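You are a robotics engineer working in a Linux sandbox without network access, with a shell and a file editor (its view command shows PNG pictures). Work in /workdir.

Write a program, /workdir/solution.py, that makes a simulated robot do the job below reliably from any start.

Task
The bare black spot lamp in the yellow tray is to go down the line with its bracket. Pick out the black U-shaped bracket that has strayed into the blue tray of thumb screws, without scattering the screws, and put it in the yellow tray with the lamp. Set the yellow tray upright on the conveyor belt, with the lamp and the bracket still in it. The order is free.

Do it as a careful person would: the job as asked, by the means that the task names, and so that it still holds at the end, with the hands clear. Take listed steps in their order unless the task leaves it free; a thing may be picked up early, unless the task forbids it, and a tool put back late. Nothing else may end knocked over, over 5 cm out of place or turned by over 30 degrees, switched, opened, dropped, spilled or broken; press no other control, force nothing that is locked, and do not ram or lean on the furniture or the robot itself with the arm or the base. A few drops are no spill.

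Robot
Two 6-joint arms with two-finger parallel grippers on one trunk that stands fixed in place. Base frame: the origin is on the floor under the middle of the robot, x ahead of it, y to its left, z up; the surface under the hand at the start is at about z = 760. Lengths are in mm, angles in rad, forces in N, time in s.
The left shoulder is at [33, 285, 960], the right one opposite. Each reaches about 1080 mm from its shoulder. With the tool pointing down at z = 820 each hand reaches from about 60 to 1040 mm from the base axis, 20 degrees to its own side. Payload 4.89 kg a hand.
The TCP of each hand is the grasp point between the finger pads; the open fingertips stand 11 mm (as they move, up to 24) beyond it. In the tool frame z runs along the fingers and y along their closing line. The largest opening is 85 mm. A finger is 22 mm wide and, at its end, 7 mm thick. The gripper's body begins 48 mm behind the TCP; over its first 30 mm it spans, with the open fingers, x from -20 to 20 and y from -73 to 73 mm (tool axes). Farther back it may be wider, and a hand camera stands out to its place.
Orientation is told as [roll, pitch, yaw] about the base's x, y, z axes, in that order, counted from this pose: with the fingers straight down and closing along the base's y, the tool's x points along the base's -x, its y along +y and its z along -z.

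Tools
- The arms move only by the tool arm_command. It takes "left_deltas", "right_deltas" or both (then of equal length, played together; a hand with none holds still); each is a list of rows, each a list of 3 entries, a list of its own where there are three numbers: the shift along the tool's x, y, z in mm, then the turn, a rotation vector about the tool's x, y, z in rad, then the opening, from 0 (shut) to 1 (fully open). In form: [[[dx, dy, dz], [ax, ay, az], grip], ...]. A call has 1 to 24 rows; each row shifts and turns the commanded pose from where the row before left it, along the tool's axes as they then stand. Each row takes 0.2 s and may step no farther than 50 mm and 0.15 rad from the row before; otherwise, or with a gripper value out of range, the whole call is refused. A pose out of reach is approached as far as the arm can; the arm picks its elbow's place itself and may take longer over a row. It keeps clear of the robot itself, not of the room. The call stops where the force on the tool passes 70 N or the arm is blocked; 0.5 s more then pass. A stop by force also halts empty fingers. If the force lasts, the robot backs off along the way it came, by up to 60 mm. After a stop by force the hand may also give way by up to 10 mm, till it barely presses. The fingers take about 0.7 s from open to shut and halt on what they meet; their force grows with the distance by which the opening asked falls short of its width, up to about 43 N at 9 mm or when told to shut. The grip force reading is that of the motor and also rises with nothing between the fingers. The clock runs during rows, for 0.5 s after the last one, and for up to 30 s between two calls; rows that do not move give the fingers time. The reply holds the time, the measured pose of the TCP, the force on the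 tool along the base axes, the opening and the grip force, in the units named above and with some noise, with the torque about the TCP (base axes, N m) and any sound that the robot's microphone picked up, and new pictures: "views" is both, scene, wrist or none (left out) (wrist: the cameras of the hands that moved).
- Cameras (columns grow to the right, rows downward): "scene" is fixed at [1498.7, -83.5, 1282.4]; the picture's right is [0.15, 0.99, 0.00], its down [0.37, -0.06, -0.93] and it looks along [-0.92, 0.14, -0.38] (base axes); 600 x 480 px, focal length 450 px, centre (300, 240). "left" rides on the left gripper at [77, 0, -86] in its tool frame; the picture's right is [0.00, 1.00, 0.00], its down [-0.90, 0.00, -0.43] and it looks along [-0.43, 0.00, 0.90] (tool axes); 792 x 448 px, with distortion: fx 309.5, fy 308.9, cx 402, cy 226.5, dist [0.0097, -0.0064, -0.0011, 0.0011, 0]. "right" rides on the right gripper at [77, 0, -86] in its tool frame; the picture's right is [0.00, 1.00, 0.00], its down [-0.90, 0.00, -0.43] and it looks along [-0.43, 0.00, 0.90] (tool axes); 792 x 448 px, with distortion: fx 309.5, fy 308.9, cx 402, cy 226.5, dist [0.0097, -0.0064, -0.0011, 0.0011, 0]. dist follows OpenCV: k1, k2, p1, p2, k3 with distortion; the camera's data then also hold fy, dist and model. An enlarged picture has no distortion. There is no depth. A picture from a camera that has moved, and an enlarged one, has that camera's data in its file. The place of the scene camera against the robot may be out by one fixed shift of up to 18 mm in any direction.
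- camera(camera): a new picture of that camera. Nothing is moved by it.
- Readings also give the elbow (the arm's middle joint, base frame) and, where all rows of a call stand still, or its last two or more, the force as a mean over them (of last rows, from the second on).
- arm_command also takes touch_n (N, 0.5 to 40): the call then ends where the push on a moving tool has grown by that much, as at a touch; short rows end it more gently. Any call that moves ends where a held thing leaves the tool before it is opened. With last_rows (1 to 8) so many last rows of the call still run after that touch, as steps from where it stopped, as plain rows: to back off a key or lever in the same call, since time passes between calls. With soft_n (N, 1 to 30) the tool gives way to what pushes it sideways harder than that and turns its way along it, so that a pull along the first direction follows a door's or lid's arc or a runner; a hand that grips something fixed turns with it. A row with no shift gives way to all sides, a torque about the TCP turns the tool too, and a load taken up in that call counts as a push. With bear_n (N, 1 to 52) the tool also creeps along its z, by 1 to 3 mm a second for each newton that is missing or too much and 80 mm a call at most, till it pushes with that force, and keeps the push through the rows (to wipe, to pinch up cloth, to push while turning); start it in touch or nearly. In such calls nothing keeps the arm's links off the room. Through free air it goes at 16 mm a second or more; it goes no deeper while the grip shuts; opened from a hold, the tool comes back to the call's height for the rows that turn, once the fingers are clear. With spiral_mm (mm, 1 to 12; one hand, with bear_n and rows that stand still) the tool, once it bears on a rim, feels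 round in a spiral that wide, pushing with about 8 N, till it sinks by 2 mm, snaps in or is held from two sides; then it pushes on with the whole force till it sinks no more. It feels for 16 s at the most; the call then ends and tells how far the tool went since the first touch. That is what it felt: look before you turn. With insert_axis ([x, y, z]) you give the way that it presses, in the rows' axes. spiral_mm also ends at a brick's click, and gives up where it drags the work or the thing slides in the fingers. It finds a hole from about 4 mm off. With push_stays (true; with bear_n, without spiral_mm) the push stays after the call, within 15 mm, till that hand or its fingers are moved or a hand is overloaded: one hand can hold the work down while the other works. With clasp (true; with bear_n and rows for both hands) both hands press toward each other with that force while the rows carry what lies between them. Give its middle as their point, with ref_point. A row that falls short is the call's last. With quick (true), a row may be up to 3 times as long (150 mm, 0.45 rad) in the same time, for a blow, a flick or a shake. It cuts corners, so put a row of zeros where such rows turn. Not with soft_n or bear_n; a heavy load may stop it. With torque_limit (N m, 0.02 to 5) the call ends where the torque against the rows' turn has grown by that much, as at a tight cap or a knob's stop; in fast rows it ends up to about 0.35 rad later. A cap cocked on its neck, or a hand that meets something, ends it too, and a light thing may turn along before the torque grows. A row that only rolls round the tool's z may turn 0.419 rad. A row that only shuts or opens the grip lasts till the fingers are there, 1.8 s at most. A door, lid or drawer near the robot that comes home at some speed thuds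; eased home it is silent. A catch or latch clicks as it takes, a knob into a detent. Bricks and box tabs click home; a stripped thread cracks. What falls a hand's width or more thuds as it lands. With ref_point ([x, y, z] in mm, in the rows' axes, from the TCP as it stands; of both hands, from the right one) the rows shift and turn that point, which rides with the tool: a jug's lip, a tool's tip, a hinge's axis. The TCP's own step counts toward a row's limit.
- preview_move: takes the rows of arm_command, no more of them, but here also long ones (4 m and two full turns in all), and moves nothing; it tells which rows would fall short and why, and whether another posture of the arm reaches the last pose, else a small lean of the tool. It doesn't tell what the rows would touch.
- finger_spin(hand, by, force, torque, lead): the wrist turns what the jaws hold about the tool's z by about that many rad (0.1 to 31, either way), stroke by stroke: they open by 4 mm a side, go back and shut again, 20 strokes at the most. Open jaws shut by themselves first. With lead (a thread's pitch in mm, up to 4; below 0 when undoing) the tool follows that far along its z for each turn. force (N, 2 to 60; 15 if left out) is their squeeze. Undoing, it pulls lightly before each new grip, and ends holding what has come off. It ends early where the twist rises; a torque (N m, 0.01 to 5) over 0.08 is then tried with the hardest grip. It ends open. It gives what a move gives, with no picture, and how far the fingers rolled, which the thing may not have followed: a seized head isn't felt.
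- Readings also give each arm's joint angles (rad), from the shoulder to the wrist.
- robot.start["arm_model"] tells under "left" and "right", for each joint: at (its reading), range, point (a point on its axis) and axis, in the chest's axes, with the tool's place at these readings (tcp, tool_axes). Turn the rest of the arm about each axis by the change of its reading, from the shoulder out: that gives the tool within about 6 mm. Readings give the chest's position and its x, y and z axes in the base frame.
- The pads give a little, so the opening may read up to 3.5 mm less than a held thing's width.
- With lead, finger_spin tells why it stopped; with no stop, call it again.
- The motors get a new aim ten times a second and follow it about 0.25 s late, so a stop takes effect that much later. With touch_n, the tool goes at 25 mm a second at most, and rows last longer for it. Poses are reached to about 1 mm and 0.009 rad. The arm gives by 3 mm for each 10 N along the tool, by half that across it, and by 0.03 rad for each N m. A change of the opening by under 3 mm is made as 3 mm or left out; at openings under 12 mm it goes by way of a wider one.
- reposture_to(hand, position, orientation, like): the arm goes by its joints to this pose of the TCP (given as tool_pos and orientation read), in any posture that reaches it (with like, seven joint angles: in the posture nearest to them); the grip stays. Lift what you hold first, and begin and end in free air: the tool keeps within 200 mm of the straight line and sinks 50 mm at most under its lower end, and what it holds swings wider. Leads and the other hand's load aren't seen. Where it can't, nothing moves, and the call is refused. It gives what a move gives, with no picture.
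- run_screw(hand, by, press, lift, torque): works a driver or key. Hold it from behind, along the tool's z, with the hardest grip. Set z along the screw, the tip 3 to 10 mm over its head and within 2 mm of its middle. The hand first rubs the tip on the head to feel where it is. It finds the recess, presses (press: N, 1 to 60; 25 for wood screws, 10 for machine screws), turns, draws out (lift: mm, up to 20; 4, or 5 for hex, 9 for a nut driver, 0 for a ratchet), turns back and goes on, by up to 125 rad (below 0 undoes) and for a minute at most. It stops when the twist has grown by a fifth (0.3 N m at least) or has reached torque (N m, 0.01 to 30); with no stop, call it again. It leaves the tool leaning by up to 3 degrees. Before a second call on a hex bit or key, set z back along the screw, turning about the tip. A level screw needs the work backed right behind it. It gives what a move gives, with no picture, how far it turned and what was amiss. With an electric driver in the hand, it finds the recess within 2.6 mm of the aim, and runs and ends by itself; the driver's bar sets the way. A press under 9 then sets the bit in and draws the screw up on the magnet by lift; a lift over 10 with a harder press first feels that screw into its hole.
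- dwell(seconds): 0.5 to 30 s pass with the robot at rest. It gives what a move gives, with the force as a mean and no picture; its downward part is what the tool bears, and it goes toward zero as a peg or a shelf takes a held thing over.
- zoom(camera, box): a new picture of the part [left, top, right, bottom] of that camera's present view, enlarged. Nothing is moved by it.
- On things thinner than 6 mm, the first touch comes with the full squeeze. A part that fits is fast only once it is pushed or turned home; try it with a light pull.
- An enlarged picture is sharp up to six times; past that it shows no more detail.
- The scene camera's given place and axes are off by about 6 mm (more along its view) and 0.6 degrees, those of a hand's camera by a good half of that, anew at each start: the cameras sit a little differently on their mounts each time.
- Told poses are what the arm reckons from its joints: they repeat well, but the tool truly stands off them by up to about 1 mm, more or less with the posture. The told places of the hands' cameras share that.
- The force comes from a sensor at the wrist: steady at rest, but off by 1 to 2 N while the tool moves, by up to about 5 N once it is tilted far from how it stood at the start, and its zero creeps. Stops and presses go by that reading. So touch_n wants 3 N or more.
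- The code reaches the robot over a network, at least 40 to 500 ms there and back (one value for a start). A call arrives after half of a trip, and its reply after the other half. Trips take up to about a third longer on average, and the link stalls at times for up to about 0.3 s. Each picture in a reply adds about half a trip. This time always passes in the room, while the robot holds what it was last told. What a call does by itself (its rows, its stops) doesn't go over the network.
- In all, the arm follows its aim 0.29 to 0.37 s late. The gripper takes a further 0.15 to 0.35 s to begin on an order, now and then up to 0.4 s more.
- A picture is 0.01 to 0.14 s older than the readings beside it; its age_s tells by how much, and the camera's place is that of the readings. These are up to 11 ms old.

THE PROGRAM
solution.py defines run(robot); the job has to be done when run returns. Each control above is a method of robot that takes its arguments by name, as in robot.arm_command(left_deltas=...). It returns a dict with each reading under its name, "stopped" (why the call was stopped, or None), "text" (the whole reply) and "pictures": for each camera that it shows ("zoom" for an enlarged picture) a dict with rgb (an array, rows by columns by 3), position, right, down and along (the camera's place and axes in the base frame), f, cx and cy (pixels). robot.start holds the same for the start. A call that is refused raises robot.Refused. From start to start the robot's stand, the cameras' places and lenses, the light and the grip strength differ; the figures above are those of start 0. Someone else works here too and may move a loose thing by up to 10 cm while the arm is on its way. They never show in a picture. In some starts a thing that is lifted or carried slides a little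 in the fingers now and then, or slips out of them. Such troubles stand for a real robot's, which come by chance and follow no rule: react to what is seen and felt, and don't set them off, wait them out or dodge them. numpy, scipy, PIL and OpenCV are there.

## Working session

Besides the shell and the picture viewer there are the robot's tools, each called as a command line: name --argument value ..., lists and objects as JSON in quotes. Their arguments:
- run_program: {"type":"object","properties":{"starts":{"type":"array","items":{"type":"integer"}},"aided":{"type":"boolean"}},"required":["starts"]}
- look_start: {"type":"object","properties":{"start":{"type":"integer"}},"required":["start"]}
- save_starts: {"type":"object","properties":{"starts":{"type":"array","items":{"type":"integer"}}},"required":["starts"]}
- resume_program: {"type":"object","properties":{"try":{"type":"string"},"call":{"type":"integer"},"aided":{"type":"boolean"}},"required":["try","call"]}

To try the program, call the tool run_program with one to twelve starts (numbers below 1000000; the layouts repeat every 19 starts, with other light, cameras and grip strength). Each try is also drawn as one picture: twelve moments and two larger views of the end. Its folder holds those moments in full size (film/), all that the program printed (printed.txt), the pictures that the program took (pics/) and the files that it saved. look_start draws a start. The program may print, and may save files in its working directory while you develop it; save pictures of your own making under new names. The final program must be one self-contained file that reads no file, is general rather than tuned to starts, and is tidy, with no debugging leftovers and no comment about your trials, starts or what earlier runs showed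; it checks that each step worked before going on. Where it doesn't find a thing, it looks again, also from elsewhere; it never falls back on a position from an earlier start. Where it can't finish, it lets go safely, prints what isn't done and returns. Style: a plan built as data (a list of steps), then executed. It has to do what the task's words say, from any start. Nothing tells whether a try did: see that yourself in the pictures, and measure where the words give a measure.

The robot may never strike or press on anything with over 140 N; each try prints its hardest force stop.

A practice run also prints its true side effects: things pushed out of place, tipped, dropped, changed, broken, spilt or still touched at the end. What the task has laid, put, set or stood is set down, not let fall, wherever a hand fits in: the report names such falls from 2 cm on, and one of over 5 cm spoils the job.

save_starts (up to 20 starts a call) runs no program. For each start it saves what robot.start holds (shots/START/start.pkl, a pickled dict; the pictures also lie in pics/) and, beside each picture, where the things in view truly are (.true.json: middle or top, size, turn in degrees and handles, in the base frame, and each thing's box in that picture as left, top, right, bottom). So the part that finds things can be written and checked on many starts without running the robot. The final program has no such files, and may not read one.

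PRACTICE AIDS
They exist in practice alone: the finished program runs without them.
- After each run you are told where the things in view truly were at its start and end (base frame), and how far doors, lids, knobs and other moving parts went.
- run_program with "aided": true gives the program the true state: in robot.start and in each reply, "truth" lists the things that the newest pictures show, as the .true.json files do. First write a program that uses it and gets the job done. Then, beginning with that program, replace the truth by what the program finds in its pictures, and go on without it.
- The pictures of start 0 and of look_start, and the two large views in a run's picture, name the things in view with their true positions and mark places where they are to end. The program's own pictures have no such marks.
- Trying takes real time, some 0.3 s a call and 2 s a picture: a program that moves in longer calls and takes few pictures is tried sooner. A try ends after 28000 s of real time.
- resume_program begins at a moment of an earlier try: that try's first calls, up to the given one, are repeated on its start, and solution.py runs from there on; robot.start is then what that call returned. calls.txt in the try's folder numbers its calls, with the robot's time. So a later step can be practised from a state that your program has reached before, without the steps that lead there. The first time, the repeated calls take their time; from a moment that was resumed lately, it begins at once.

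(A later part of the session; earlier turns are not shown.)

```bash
            print("Done: the yellow tray stands on the belt with the lamp and the bracket in it.")
            return
    print("Not done: " + "; ".join(step.name for step in undone) + ".")
E
cat > dev/wrap.py <<'E'


# ===== dev wrapper =====
import pickle, time, traceback
_run = run
LOG = None
def log(*a):
    print(*a, file=LOG, flush=True)
def fmt(p):
    if p is None: return 'None'
    return '%s %s' % (np.round(p[:3,3],1).tolist(), np.round(Rotation.from_matrix(p[:3,:3]).as_euler('xyz'),2).tolist())
class Proxy:
    def __init__(s, r): s.r=r; s.start=r.start; s.Refused=r.Refused; s.n=0; s.last=r.start; s.hook=None; s.truth={}
    def arm_command(s, **k):
        s.n+=1; x=s.r.arm_command(**k); s.last=x
        for h in HANDS:
            if h+'_deltas' in k:
                log(' #%d'%s.n,h[0],len(k[h+'_deltas']),'T' if 'touch_n' in k else '','t',x['time_s'],x[h+'_tool_pos'],x[h+'_orientation'],'F',x[h+'_wrist_force'],'gap',x[h+'_finger_gap'],x[h+'_gripper_force'],(x['stopped'] or '')[:70])
        for l in x['text'].split('\n'):
            if l and not l.startswith(('left_','right_','chest','time_s','stopped')): log('   TEXT',l[:200])
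        return x
    def __getattr__(s,n):
        def f(**k):
            s.n+=1; return getattr(s.r,n)(**k)
        return f
    def camera(s, camera):
        s.n+=1; x=s.r.camera(camera=camera); t=x.get('truth'); t=t['things'] if isinstance(t,dict) else (t or [])
        T={y['name']:y for y in t if y['name'] in('reserve lamp bracket','pass tray','conveyor belt')}
        s.truth.update(T)
        pickle.dump(dict(pictures=x['pictures'],truth=t,gap=s.last.get(camera+'_finger_gap')),open('c%03d_%s.pkl'%(s.n,camera),'wb'))
        log(' #%d'%s.n,'PIC',camera,*['%s %s %s %s'%(k.split()[-1],y['centre'],y['yaw'],y['tilt']) for k,y in T.items() if k!='conveyor belt'])
        return x
_depth=[0]
def traced(name):
    f=globals()[name]
    def g(*a,**k):
        _depth[0]+=1
        try: r=f(*a,**k)
        finally: _depth[0]-=1
        if _depth[0]==0: log('   FIT',name,'%.2f'%r.score,fmt(r.pose))
        return r
    globals()[name]=g
for _n in ['search_tray','search_bracket','fit_tray','fit_bracket','search_belt']: traced(_n)
def _step(st):
    def a(job):
        log('STEP',st.name)
        try: st.action(job)
        except Setback as e: log('SETBACK',e); raise
    return st._replace(action=a)
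def run(robot):
    global LOG
    LOG=open('log.txt','w')
    p=Proxy(robot)
    if 'sabotage' in globals(): sabotage(p)
    PLAN[:]=[_step(s) for s in PLAN]
    try: _run(p)
    except Exception: log(traceback.format_exc()); raise
E
cat > dev/mk.sh <<'E'
#!/bin/sh
cd /workdir; cat dev/part1.py dev/part2.py > dev/core.py
if [ "$1" = final ]; then cp dev/core.py solution.py; else cat dev/core.py dev/wrap.py $1 > solution.py; fi
python3 -m py_compile solution.py
E
chmod +x dev/mk.sh; dev/mk.sh; python3 dev/t1.py
```

```text
1 tray 0.80 [-2.  -2.5] -0.009 belt 0.93 0.91 0.9677107584171836 2.9676346045455375 -0.009 | 0.72 [ 2.  -4.5] 1.55 | 0.68 [ 1.5 -3.5] 1.60 | 0.73 [ 0.5 -2. ] 1.55 | 0.84 [ 0.5 -2. ] 1.56 t 1.4 1.8 2.5
2 tray 0.57 [-0.6 -5.7] 0.014 belt 0.90 0.89 1.0 5.0 0.000 | 0.76 [-1.   5.5] 1.57 | 0.74 [0.5 2.5] 1.57 | 0.77 [1.5 1.5] 1.57 | 0.63 [3. 3.] 1.57 t 0.6 2.0 2.6
3 tray 0.91 [-4.5  5.2] -0.005 belt 0.92 0.87 -1.0 -3.034040780630903 0.000 | 0.76 [-0.5  5. ] 1.57 | 0.76 [-0.5  3. ] 1.58 | 0.84 [-0.5  1.5] 1.58 | 0.85 [1. 2.] 1.57 t 0.4 2.0 2.5
4 tray 0.63 [ 1.3 -2.6] -3.118 belt 0.89 0.91 0.9677107584171836 5.0 0.009 | 0.78 [-1.  3.] 1.57 | 0.75 [0.  1.5] 1.58 | 0.78 [0.5 0.5] 1.58 | 0.67 [1. 1.] 1.58 t 0.4 1.7 2.3
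5 tray 0.90 [3.8 1.9] 3.133 belt 0.95 0.89 5.0 5.0 0.000 | 0.70 [ 4. -4.] 1.53 | 0.68 [ 5.  -3.5] 1.61 | 0.74 [ 3.5 -3.5] 1.56 | 0.77 [ 3. -3.] 1.55 t 0.4 1.7 2.1
6 tray 0.73 [-2.1  3.6] -3.136 belt 0.92 0.88 -1.0 -1.0 0.000 | 0.74 [-2.   5.5] 1.60 | 0.74 [-2.  2.] 1.60 | 0.82 [-2.  1.] 1.57 | 0.80 [-1.5  1.5] 1.57 t 0.4 1.7 2.2
7 tray 0.93 [5.2 4. ] -3.141 belt 0.94 0.90 5.0 5.0 0.000 | 0.70 [ 5.5 -3.5] 1.51 | 0.65 [ 6.  -2.5] 1.58 | 0.73 [ 4.5 -2. ] 1.58 | 0.72 [ 2.5 -3. ] 1.55 t 0.4 1.7 2.2
8 tray 0.82 [-0.9 -0.1] 0.000 belt 0.94 0.89 1.0 1.0 0.000 | 0.81 [0.5 2.5] 1.57 | 0.75 [1. 0.] 1.57 | 0.81 [ 1.  -1.5] 1.56 | 0.79 [ 2. -1.] 1.56 t 0.4 1.7 2.3
```

run_program --starts '[1,6]' --aided true

```text
start 1: the program ran to its end; ended at 103 s after 50 calls; force stops 0; side effects: none; picture: runs/007_start1/film.png
truly, at the start (base frame, mm): reserve lamp bracket middle [510.0, 180.0, 792.0], turned -90.0 degrees; pass tray middle [580.0, -368.0, 787.0], turned -90.0 degrees; conveyor belt middle [847.0, 350.0, 730.0], turned -90.0 degrees; lamp bracket middle [520.0, 393.0, 847.0], turned -40.0 degrees; lamp bracket middle [469.0, 370.0, 862.0], turned 140.0 degrees; lamp bracket middle [597.0, 424.0, 866.0], turned -32.0 degrees; lamp bracket middle [572.0, 428.0, 859.0], turned 117.0 degrees; lamp bracket middle [606.0, 421.0, 882.0], turned -136.0 degrees; lamp bracket middle [474.0, 398.0, 855.0], turned -135.0 degrees; lamp bracket middle [511.0, 473.0, 899.0], turned -68.0 degrees; lamp bracket middle [603.0, 419.0, 854.0], turned 73.0 degrees; white lamp wire middle [564.0, -348.0, 796.0]; thumb screw middle [558.0, 152.0, 777.0], turned -24.0 degrees; thumb screw middle [441.0, 196.0, 774.0], turned 36.0 degrees; lamp bracket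 middle [507.0, 389.0, 810.0], turned 154.0 degrees; black lamp wire middle [567.0, -346.0, 795.0]
truly, at the end (base frame, mm): reserve lamp bracket middle [887.0, 19.0, 792.0], turned -91.0 degrees; pass tray middle [846.0, -12.0, 787.0], turned -90.0 degrees; conveyor belt middle [847.0, 350.0, 730.0], turned -90.0 degrees; white lamp wire middle [829.0, 8.0, 796.0]; black lamp wire middle [833.0, 10.0, 795.0]; spot lamp middle [815.0, -45.0, 788.0], turned -90.0 degrees; lamp bracket middle [482.0, 619.0, 900.0], turned 85.0 degrees; lamp bracket middle [454.0, 601.0, 896.0], turned 83.0 degrees; L-103 lamp plug middle [787.0, 56.0, 768.0], turned 68.0 degrees; lamp bracket middle [511.0, 473.0, 899.0], turned -68.0 degrees; lamp bracket middle [496.0, 643.0, 874.0], turned -99.0 degrees; lamp bracket middle [563.0, 546.0, 876.0], turned -159.0 degrees; lamp bracket middle [481.0, 476.0, 893.0], turned -144.0 degrees; lamp bracket middle [465.0, 566.0, 860.0], turned -24.0 degrees; lamp bracket middle [454.0, 511.0, 865.0], turned 152.0 degrees; lamp bracket middle [559.0, 520.0, 865.0], turned 101.0 degrees
truly, parts that move: test button slides from 0 (shut) to 4 (open) mm: -0 at the start, -0 to -0 on the way, -0 at the end; tester power switch turns from 0 (shut) to 90 (open) degrees: 0 at the start, 0 to 0 on the way, 0 at the end
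Done: the yellow tray stands on the belt with the lamp and the bracket in it.

start 6: the program ran to its end; ended at 97 s after 50 calls; force stops 0; side effects: none; picture: runs/007_start6/film.png
truly, at the start (base frame, mm): reserve lamp bracket middle [560.0, 230.0, 792.0], turned -90.0 degrees; pass tray middle [630.0, -318.0, 787.0], turned -90.0 degrees; conveyor belt middle [897.0, 400.0, 730.0], turned -90.0 degrees; white lamp wire middle [614.0, -298.0, 796.0]; black lamp wire middle [617.0, -296.0, 795.0]; spot lamp middle [600.0, -350.0, 788.0], turned -90.0 degrees; L-103 lamp plug middle [571.0, -250.0, 768.0], turned 70.0 degrees; thumb screw middle [505.0, 153.0, 777.0], turned 44.0 degrees; thumb screw middle [513.0, 119.0, 780.0], turned -32.0 degrees; thumb screw middle [512.0, 169.0, 782.0], turned 152.0 degrees; thumb screw middle [522.0, 150.0, 772.0], turned -97.0 degrees; thumb screw middle [511.0, 88.0, 779.0], turned 164.0 degrees; thumb screw middle [499.0, 107.0, 776.0], turned -12.0 degrees; thumb screw middle [506.0, 132.0, 772.0], turned -107.0 degrees; thumb screw middle [492.0, 166.0, 779.0], turned 90.0 degrees; thumb screw middle [525.0, 123.0, 776.0], turned -163.0 degrees
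truly, at the end (base frame, mm): reserve lamp bracket middle [944.0, -11.0, 792.0], turned -88.0 degrees; pass tray middle [902.0, -16.0, 787.0], turned -88.0 degrees; conveyor belt middle [897.0, 400.0, 730.0], turned -90.0 degrees; white lamp wire middle [884.0, 4.0, 796.0]; spot lamp middle [872.0, -49.0, 788.0], turned -88.0 degrees; black lamp wire middle [888.0, 6.0, 795.0]; lamp bracket middle [561.0, 523.0, 899.0], turned -68.0 degrees; L-103 lamp plug middle [840.0, 49.0, 768.0], turned 72.0 degrees; lamp bracket middle [531.0, 526.0, 893.0], turned -144.0 degrees; lamp bracket middle [546.0, 545.0, 839.0], turned 104.0 degrees; lamp bracket middle [609.0, 570.0, 865.0], turned 101.0 degrees; black lamp wire middle [904.0, -267.0, 791.0]; white lamp wire middle [902.0, -270.0, 792.0]; lamp bracket middle [575.0, 506.0, 842.0], turned 86.0 degrees; lamp bracket middle [524.0, 448.0, 855.0], turned -135.0 degrees; thumb screw middle [675.0, 83.0, 772.0], turned -44.0 degrees
truly, parts that move: test button slides from 0 (shut) to 4 (open) mm: -0 at the start, -0 to -0 on the way, -0 at the end; tester power switch turns from 0 (shut) to 90 (open) degrees: 0 at the start, 0 to 0 on the way, 0 at the end
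Done: the yellow tray stands on the belt with the lamp and the bracket in it.
```

```bash
cd /workdir && wc -l dev/part1.py dev/part2.py dev/wrap.py && cat dev/part1.py
```

```text
  408 dev/part1.py
  599 dev/part2.py
   57 dev/wrap.py
 1064 total
"""Puts the stray bracket into the yellow tray and sets that tray on the conveyor belt.

The right hand picks the bracket and stands it beside the lamp; then both hands carry the tray by
two opposite walls. Things are found by fitting their outlines to the pictures of the hand cameras.
The job is the list PLAN. Every step checks its own result; after a setback the hands let go safely
and the plan starts over with fresh looks, leaving out what is already done.

Lengths are in mm and angles in rad. A pose is a 4 x 4 matrix in the base frame.
"""
from collections import namedtuple
from itertools import product

import cv2
import numpy as np
from scipy.spatial.transform import Rotation

# ------------------------------------------------------------------------------------ dimensions

BENCH_Z = 760.0                          # top of the bench and of the belt
FLOOR_Z = BENCH_Z + 4.0                  # floor of a tray that stands on them
BELT_WIDTH = 210.0

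TRAY_RIM = np.array([95.0, 110.0])       # half sizes of the yellow tray: at its rim,
TRAY_FOOT = np.array([80.0, 95.0])       # and at its foot
TRAY_HEIGHT = 55.0
TRAY_LIP = 9.0                           # width of the rolled rim
WALL_SLOPE = 0.15                        # outward lean of its walls

BRACKET_LENGTH, BRACKET_WIDTH, SHEET = 76.0, 29.0, 1.5

FULL_OPENING = 85.0
FINGERTIP = 24.0                         # how far the shut fingertips stand beyond the TCP
WRIST = 242.0                            # from the TCP back to the wrist's centre
REACH = 900.0                            # from the shoulder to the wrist's centre, elbow still bent
CAMERA = np.array([77.0, 0.0, -86.0])    # a hand camera's place in the tool frame

HANDS = ("left", "right")
UP = np.array([0.0, 0.0, 1.0])
FINGERS_DOWN = np.diag([-1.0, 1.0, -1.0])


class Setback(Exception):
    """A step did not have the effect that it should have."""


# -------------------------------------------------------------------------------------- geometry

def make_pose(position=(0.0, 0.0, 0.0), axes=np.eye(3)):
    pose = np.eye(4)
    pose[:3, :3], pose[:3, 3] = axes, position
    return pose


def turn(roll=0.0, pitch=0.0, yaw=0.0):
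    return Rotation.from_euler("xyz", [roll, pitch, yaw]).as_matrix()


def hand_pose(position, roll=0.0, pitch=0.0, yaw=0.0):
    return make_pose(position, turn(roll, pitch, yaw) @ FINGERS_DOWN)


def shifted(pose, shift):
    return make_pose(pose[:3, 3] + shift, pose[:3, :3])


def at_height(pose, z):
    return shifted(pose, UP * (z - pose[2, 3]))


def backed_off(pose, distance):
    return shifted(pose, -distance * pose[:3, 2])


def placed(pose, points):
    return np.asarray(points, float) @ pose[:3, :3].T + pose[:3, 3]


def inverse(pose):
    return np.linalg.inv(pose)


def rotation_between(a, b):
    return Rotation.from_matrix(a[:3, :3].T @ b[:3, :3]).as_rotvec()


def apart(a, b):
    """The distance and the angle between two poses."""
    return np.linalg.norm(a[:3, 3] - b[:3, 3]), np.linalg.norm(rotation_between(a, b))


def between(a, b, share):
    axes = a[:3, :3] @ Rotation.from_rotvec(share * rotation_between(a, b)).as_matrix()
    return make_pose(a[:3, 3] + share * (b[:3, 3] - a[:3, 3]), axes)


def heading(pose):
    return np.arctan2(pose[1, 0], pose[0, 0])


def tilt(pose):
    return np.arccos(np.clip(abs(pose[2, 2]), 0.0, 1.0))


def grid(xs, ys, z):
    x, y = np.meshgrid(xs, ys, indexing="ij")
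    return np.stack([x, y, np.full(x.shape, float(z))], axis=-1)


def rounded_rectangle(half, radius, z):
    arcs = [np.array([sx, sy]) * (half - radius) + radius * np.array([np.cos(a), np.sin(a)])
            for quarter, (sx, sy) in enumerate([(1, 1), (-1, 1), (-1, -1), (1, -1)])
            for a in (quarter + np.linspace(0.0, 1.0, 5)) * np.pi / 2]
    return np.column_stack([arcs, np.full(len(arcs), z)])


# ---------------------------------------------------------------------------------------- shapes

def bracket_plates():
    """The web and the two legs: x runs along the web, y across it and z up the legs."""
    x, y = BRACKET_LENGTH / 2, BRACKET_WIDTH / 2
    web = np.array([[-x, -y, SHEET / 2], [x, -y, SHEET / 2], [x, y, SHEET / 2], [-x, y, SHEET / 2]])
    edge = [(y, 0.0), (y, 17.0), (10.5, 24.0), (8.0, 33.0)]
    edge += [(11.0 * np.cos(a), 45.0 + 11.0 * np.sin(a)) for a in np.linspace(-0.75, 1.35, 6)]
    outline = edge + [(-across, up) for across, up in reversed(edge)]
    legs = [np.array([(side * (x - SHEET / 2), across, up) for across, up in outline])
            for side in (-1, 1)]
    return [web] + legs


def bracket_probes():
    """Points on the bracket and points just beside it, for a quick first search."""
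    on = [(x, y, 0.0) for x in (-34, -9, 0, 9, 34) for y in (-10, 10)]
    off = [(x, y, 0.0) for x in (-30, -10, 10, 30) for y in (-21, 21)]
    for x in (-37, 37):
        on += [(x, y, z) for y, z in ((-9, 12), (9, 12), (0, 22), (0, 33), (-6, 47), (6, 47))]
        off += [(x, y, z) for y, z in ((-16, 32), (16, 32), (-17, 48), (17, 48), (0, 63))]
    off += [(0, 0, 45), (-15, 0, 45), (15, 0, 45)]
    return np.array(on, float), np.array(off, float)


BRACKET_PLATES = bracket_plates()
BRACKET_POINTS = np.vstack([np.linspace(a, b, 2 + int(np.linalg.norm(b - a) / 5.0))
                            for plate in BRACKET_PLATES for a, b in zip(plate, np.roll(plate, 1, axis=0))])
BRACKET_PROBES = bracket_probes()
BRACKET_MIDDLE = np.array([0.0, 0.0, 14.0])
# How it can rest (on its web, on its edge, on a leg) and after what turn it looks the same again.
BRACKET_RESTS = [(np.eye(4), np.pi),
                 (make_pose(UP * BRACKET_WIDTH / 2, turn(roll=np.pi / 2)), 2 * np.pi),
                 (make_pose(UP * BRACKET_LENGTH / 2, turn(pitch=np.pi / 2)), 2 * np.pi)]
# Where it can be pinched: the point, the closing line, the thickness there and how unwelcome it is.
BRACKET_PINCHES = [((side * 37.25, 0, 40), (1, 0, 0), SHEET, 5.0) for side in (-1, 1)] \
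    + [((0, 0, SHEET / 2), (0, 0, 1), SHEET, 0.0)] \
    + [((side * 33, 0, 9), (0, 1, 0), BRACKET_WIDTH, 25.0) for side in (-1, 1)]

TRAY_POINTS = np.vstack([rounded_rectangle(TRAY_RIM - 2.0, 21.0, TRAY_HEIGHT),
                         rounded_rectangle(TRAY_RIM, 23.0, TRAY_HEIGHT - 5.0),
                         rounded_rectangle(TRAY_FOOT, 12.0, 0.0)])
TRAY_PROBES = [np.array([(*(half * (u, v)), TRAY_HEIGHT) for u, v in product(np.linspace(-1, 1, 9), repeat=2)
                         if max(abs(u), abs(v)) == 1 and min(abs(u), abs(v)) < 1])
               for half in (TRAY_RIM - 9.0, TRAY_RIM + 9.0)]


def finger_parts(gap):
    """The corners of each finger and of the links that carry it, in the tool frame."""
    tip, pad = FINGERTIP - 13.0 * (gap / FULL_OPENING) ** 2, gap / 2
    finger = [(11, pad, tip), (11, pad + 7, tip), (12, pad, tip - 45), (13, pad + 16, tip - 42)]
    links = [(18, pad, tip - 42), (14, pad + 24, tip - 42), (20, 42 + 0.7 * pad, -56), (20, 0.5 * pad, -56)]
    return [np.array([(sx * x, side * y, z) for x, y, z in section for sx in (-1, 1)], float)
            for section in (finger, links) for side in (-1, 1)]


# -------------------------------------------------------------------------------------- pictures

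def ramp(values, low, high):
    return np.clip((values - low) / (high - low), 0.0, 1.0).astype(np.float32)


def disc(diameter):
    size = 2 * int(diameter / 2) + 1
    return cv2.getStructuringElement(cv2.MORPH_ELLIPSE, (size, size))


def hull(pixels):
    return cv2.convexHull(pixels.astype(np.float32))[:, 0]


class View:
    """One picture of a hand camera, as maps from 0 to 1 of the colours that matter."""

    def __init__(self, picture, tool, gap):
        self.camera = picture
        self.position = np.asarray(picture["position"], float)
        self.axes = np.array([picture["right"], picture["down"], picture["along"]], float)
        rgb = cv2.GaussianBlur(picture["rgb"].astype(np.float32), (0, 0), 0.7)
        red, green, blue = cv2.split(rgb)
        bright = rgb.max(axis=2)
        lit = ramp(bright, 18.0, 30.0)
        self.yellow = lit * ramp((np.minimum(red * 1.05, green * 1.3) - blue) / (bright + 5), 0.25, 0.45) \
            * ramp(red / (green + 1), 0.85, 1.0) * ramp(green / (red + 1), 0.45, 0.6)
        self.blue = ramp(bright, 45.0, 75.0) * ramp((blue - np.maximum(red, green)) / (bright + 5), 0.1, 0.25)
        self.green = ramp((green - np.maximum(red, 0.9 * blue)) / (bright + 5), 0.08, 0.16)
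        self.lush = self.green * (green - blue) / (bright + 5)
        # Black things are much darker than their surroundings, or grey where they glint.
        around = cv2.morphologyEx(cv2.medianBlur(bright.astype(np.uint8), 15), cv2.MORPH_CLOSE,
                                  np.ones((91, 91), np.uint8)).astype(np.float32)
        dark = ramp(bright / np.minimum(around + 1, 130.0), 0.56, 0.32) * (1 - self.green * lit)
        grey = ramp((bright - rgb.min(axis=2)) / (bright + 5), 0.26, 0.14) * ramp(bright, 190.0, 150.0)
        self.black = np.maximum(dark, grey)
        self.clear = np.ones(bright.shape, np.float32)
        for part in finger_parts(gap):
            self.cover(placed(tool, part), margin=16)

    def cover(self, points, margin):
        """Marks the part of the picture that a thing in front hides."""
        outline = np.round(hull(self.project(points))).astype(np.int32)
        cv2.fillConvexPoly(self.clear, outline, 0.0)
        cv2.polylines(self.clear, [outline], True, 0.0, 2 * margin)

    def project(self, points):
        local = (points - self.position) @ self.axes.T
        depth = np.maximum(local[..., 2], 10.0)
        x, y = np.clip(local[..., 0] / depth, -2.0, 2.0), np.clip(local[..., 1] / depth, -2.0, 2.0)
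        k1, k2, p1, p2, k3 = self.camera.get("dist", np.zeros(5))
        r2 = np.minimum(x * x + y * y, 3.0)
        radial = 1 + r2 * (k1 + r2 * (k2 + r2 * k3))
        x, y = (x * radial + 2 * p1 * x * y + p2 * (r2 + 2 * x * x),
                y * radial + 2 * p2 * x * y + p1 * (r2 + 2 * y * y))
        fx = self.camera["f"]
        return np.stack([self.camera["cx"] - 0.5 + fx * x,
                         self.camera["cy"] - 0.5 + self.camera.get("fy", fx) * y], axis=-1)

    def pixels_per_mm(self, point):
        return self.camera["f"] / max((point - self.position) @ self.axes[2], 50.0)

    def sample(self, image, points):
        """The image's values at a 2-d array of points; 0 where the point cannot be seen."""
        pixels = self.project(points).astype(np.float32)
        return cv2.remap(image * self.clear, pixels, None, cv2.INTER_LINEAR)

    def contrast(self, image, polygons, band, solid):
        """How much higher the image is inside the polygons than in a band around them."""
        corners = np.vstack(polygons)
        size = 2 * int(np.clip(band, 1, 40)) + 1
        low = np.floor(corners.min(axis=0)).astype(int) - size
        high = np.ceil(corners.max(axis=0)).astype(int) + size
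        start, end = np.maximum(low, 0), np.minimum(high, image.shape[::-1])
        if np.any(end <= start) or np.prod(high - low) > 8 * image.size:
            return 0.0
        shape = np.zeros((high - low)[::-1], np.uint8)
        for polygon in polygons:
            cv2.fillPoly(shape, [np.round((polygon - low) * 16).astype(np.int32)], 255, cv2.LINE_AA, 4)
        shape = shape.astype(np.float32)
        edge = shape - cv2.blur(shape, (size, size))
        window = np.s_[start[1]:end[1], start[0]:end[0]]
        part = np.s_[start[1] - low[1]:end[1] - low[1], start[0] - low[0]:end[0] - low[0]]
        means = []
        for weight in (np.maximum(edge, 0) + solid * shape, np.maximum(-edge, 0)):
            seen = weight[part] * self.clear[window]
            if seen.sum() < 0.2 * weight.sum():
                return 0.0
            means.append(float((seen * image[window]).sum() / seen.sum()))
        return means[0] - means[1]


# --------------------------------------------------------------------------------------- finding

Fit = namedtuple("Fit", "score pose")
NO_FIT = Fit(0.0, None)
SURE, LIKELY, POSSIBLE = 0.7, 0.55, 0.4          # scores of a fit
LEVEL, FREE = (0, 1, 5), (0, 1, 2, 3, 4, 5)      # a fit's freedoms: x, y, z and turns about them


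def climb(score, pose, freedoms, step, lever, finest=0.4):
    """Shifts and turns a pose, in ever smaller steps, for as long as its score grows."""
    ways = [np.eye(6)[i] for i in freedoms]
    if freedoms == FREE:
        ways += [(np.eye(6)[i] + sign * np.eye(6)[j]) * 0.7
                 for i, j in ((0, 2), (1, 2), (0, 4), (1, 3), (2, 3), (2, 4)) for sign in (-1, 1)]
    best = Fit(score(pose), pose)
    while step >= finest:
        before = best.score
        for way, sign in product(ways, (-step, step)):
            spin = Rotation.from_rotvec(sign * way[3:] / lever).as_matrix()
            trial = make_pose(best.pose[:3, 3] + sign * way[:3], spin @ best.pose[:3, :3])
            best = max(best, Fit(score(trial), trial), key=lambda fit: fit.score)
        if best.score < before + 0.002:
            step /= 2
    return best


def best_fit(fits):
    return max(fits, key=lambda fit: fit.score, default=NO_FIT)


def bracket_score(views, pose, band=4.0):
    plates = [placed(pose, plate) for plate in BRACKET_PLATES]
    sunk = max(0.0, BENCH_Z - 6.0 - min(plate[:, 2].min() for plate in plates))
    return np.mean([view.contrast(view.black, [view.project(plate) for plate in plates],
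                                  band * view.pixels_per_mm(pose[:3, 3]), solid=0.3)
                    for view in views]) - 0.02 * sunk


def fit_bracket(views, pose, freedoms=LEVEL):
    pose = climb(lambda p: bracket_score(views, p, 8.0), pose, freedoms, 4.0, 40.0, finest=2.0).pose
    return climb(lambda p: bracket_score(views, p), pose, freedoms, 2.0, 40.0)


def guesses(views, images, probes, rest, yaws, places):
    """For each yaw, the few places where most probes on a shape show it and most beside it do not."""
    on, off = probes
    for yaw in yaws:
        turned = make_pose(axes=turn(yaw=yaw)) @ rest
        points = places[:, None] + placed(turned, np.vstack([on, off]))
        values = sum(view.sample(image - 0.5, points) for view, image in zip(views, images))
        scores = values[:, :len(on)].mean(axis=1) - values[:, len(on):].mean(axis=1)
        for _ in range(3):
            place = places[scores.argmax()]
            yield shifted(turned, place)
            scores[np.linalg.norm(places - place, axis=1) < 20.0] = -np.inf


def search_bracket(views, area):
    """The best fit of the bracket over an area, given as an array of points at floor height."""
    if len(area):
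        area = area[views[-1].sample(cv2.dilate(views[-1].black, disc(15)), area[:, None])[:, 0] > 0.5]
    if not len(area):
        return NO_FIT
    images = [cv2.GaussianBlur(view.black, (0, 0), 1.5) for view in views]
    fits = []
    for rest, period in BRACKET_RESTS:
        poses = guesses(views, images, BRACKET_PROBES, rest, np.arange(0.0, period, np.pi / 12), area)
        poses = sorted(poses, key=lambda pose: -bracket_score(views, pose, 8.0))
        fits += [fit_bracket(views, pose) for pose in poses[:4]]
    fits.sort(key=lambda fit: -fit.score)
    if len(views) > 1 and fits[0].score < SURE:
        leaning = best_fit(fit_bracket(views, fit.pose, FREE) for fit in fits[:6])
        if leaning.score > fits[0].score + 0.08:
            return leaning
    return fits[0]


def area_around(point, radius, spacing=4.0):
    steps = np.arange(-radius, radius + 1.0, spacing)
    area = grid(point[0] + steps, point[1] + steps, FLOOR_Z).reshape(-1, 3)
    return area[np.linalg.norm(area[:, :2] - point[:2], axis=1) <= radius]


def bench_grid(z, spacing):
    return grid(np.arange(200.0, 1200.0, spacing), np.arange(-800.0, 800.0, spacing), z)


def largest_patch(mask):
    count, labels, stats, _ = cv2.connectedComponentsWithStats(mask.astype(np.uint8))
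    return labels == 1 + stats[1:, cv2.CC_STAT_AREA].argmax() if count > 1 else labels > 0


def screw_tray_area(view):
    """The inside of the blue tray whose floor shows; a tray heaped with parts has no such area."""
    points = bench_grid(FLOOR_Z, 4.0)
    blue = cv2.blur(view.sample(view.blue, points), (45, 45))
    seen = cv2.blur(view.sample(view.clear, points), (45, 45))
    inside = largest_patch(blue > 0.36 * seen + 0.02).astype(np.uint8)
    if inside.any():
        cv2.fillConvexPoly(inside, cv2.convexHull(cv2.findNonZero(inside)), 1)
    return points[inside > 0]


def tray_score(views, pose, band=8.0):
    points = placed(pose, TRAY_POINTS)
    return np.mean([view.contrast(view.yellow, [hull(view.project(points))],
                                  band * view.pixels_per_mm(pose[:3, 3]), solid=0.0) for view in views])


def fit_tray(views, pose, freedoms=LEVEL):
    pose = climb(lambda p: tray_score(views, p, 18.0), pose, freedoms, 6.0, 110.0, finest=3.0).pose
    return climb(lambda p: tray_score(views, p), pose, freedoms, 2.0, 110.0)


def search_tray(view):
    """The best fit of the yellow tray, standing level, to the largest yellow patch."""
    points = bench_grid(BENCH_Z + TRAY_HEIGHT, 2.0)
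    yellow = (view.sample(view.yellow, points) > 0.5).astype(np.uint8)
    patch = points[largest_patch(cv2.morphologyEx(yellow, cv2.MORPH_OPEN, disc(6)))]
    if len(patch) < 1500:
        return NO_FIT
    places = area_around(patch.mean(axis=0), 110.0, 8.0) + UP * (BENCH_Z - FLOOR_Z)
    poses = guesses([view], [view.yellow], TRAY_PROBES, np.eye(4), np.arange(0.0, np.pi, np.pi / 24), places)
    poses = sorted(poses, key=lambda pose: -tray_score([view], pose, 18.0))
    return best_fit(fit_tray([view], pose) for pose in poses[:3])


def search_belt(view):
    """The belt's frame: origin on its middle line, y along it. It is a lusher green than the mat."""
    green = (view.green > 0.5) & (view.clear > 0)
    if green.sum() < 5000:
        return NO_FIT
    level, _ = cv2.threshold((255 * np.clip(view.lush[green], 0, 1)).astype(np.uint8), 0, 255, cv2.THRESH_OTSU)
    lush = (255 * view.lush > level).astype(np.float32) * green
    across, width, band = np.arange(300.0, 1300.0, 2.0), int(BELT_WIDTH / 2), 10
    fits = []
    for yaw in np.radians(np.arange(-20.0, 20.1, 0.5)):
        frame = make_pose(UP * BENCH_Z, turn(yaw=yaw))
        points = placed(frame, grid(across, np.arange(-600.0, 600.0, 8.0), 0.0))
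        share = view.sample(lush, points).sum(axis=1) / (view.sample(green.astype(np.float32), points).sum(axis=1) + 3)
        kernel = np.r_[-np.ones(band), np.ones(band), np.full(width - 2 * band, 0.1), np.ones(band), -np.ones(band)]
        scores = np.convolve(share, kernel / kernel[kernel > 0].sum(), "same")
        fits.append(Fit(scores.max(), frame @ make_pose([across[scores.argmax()], 0.0, 0.0])))
    return best_fit(fits)
```

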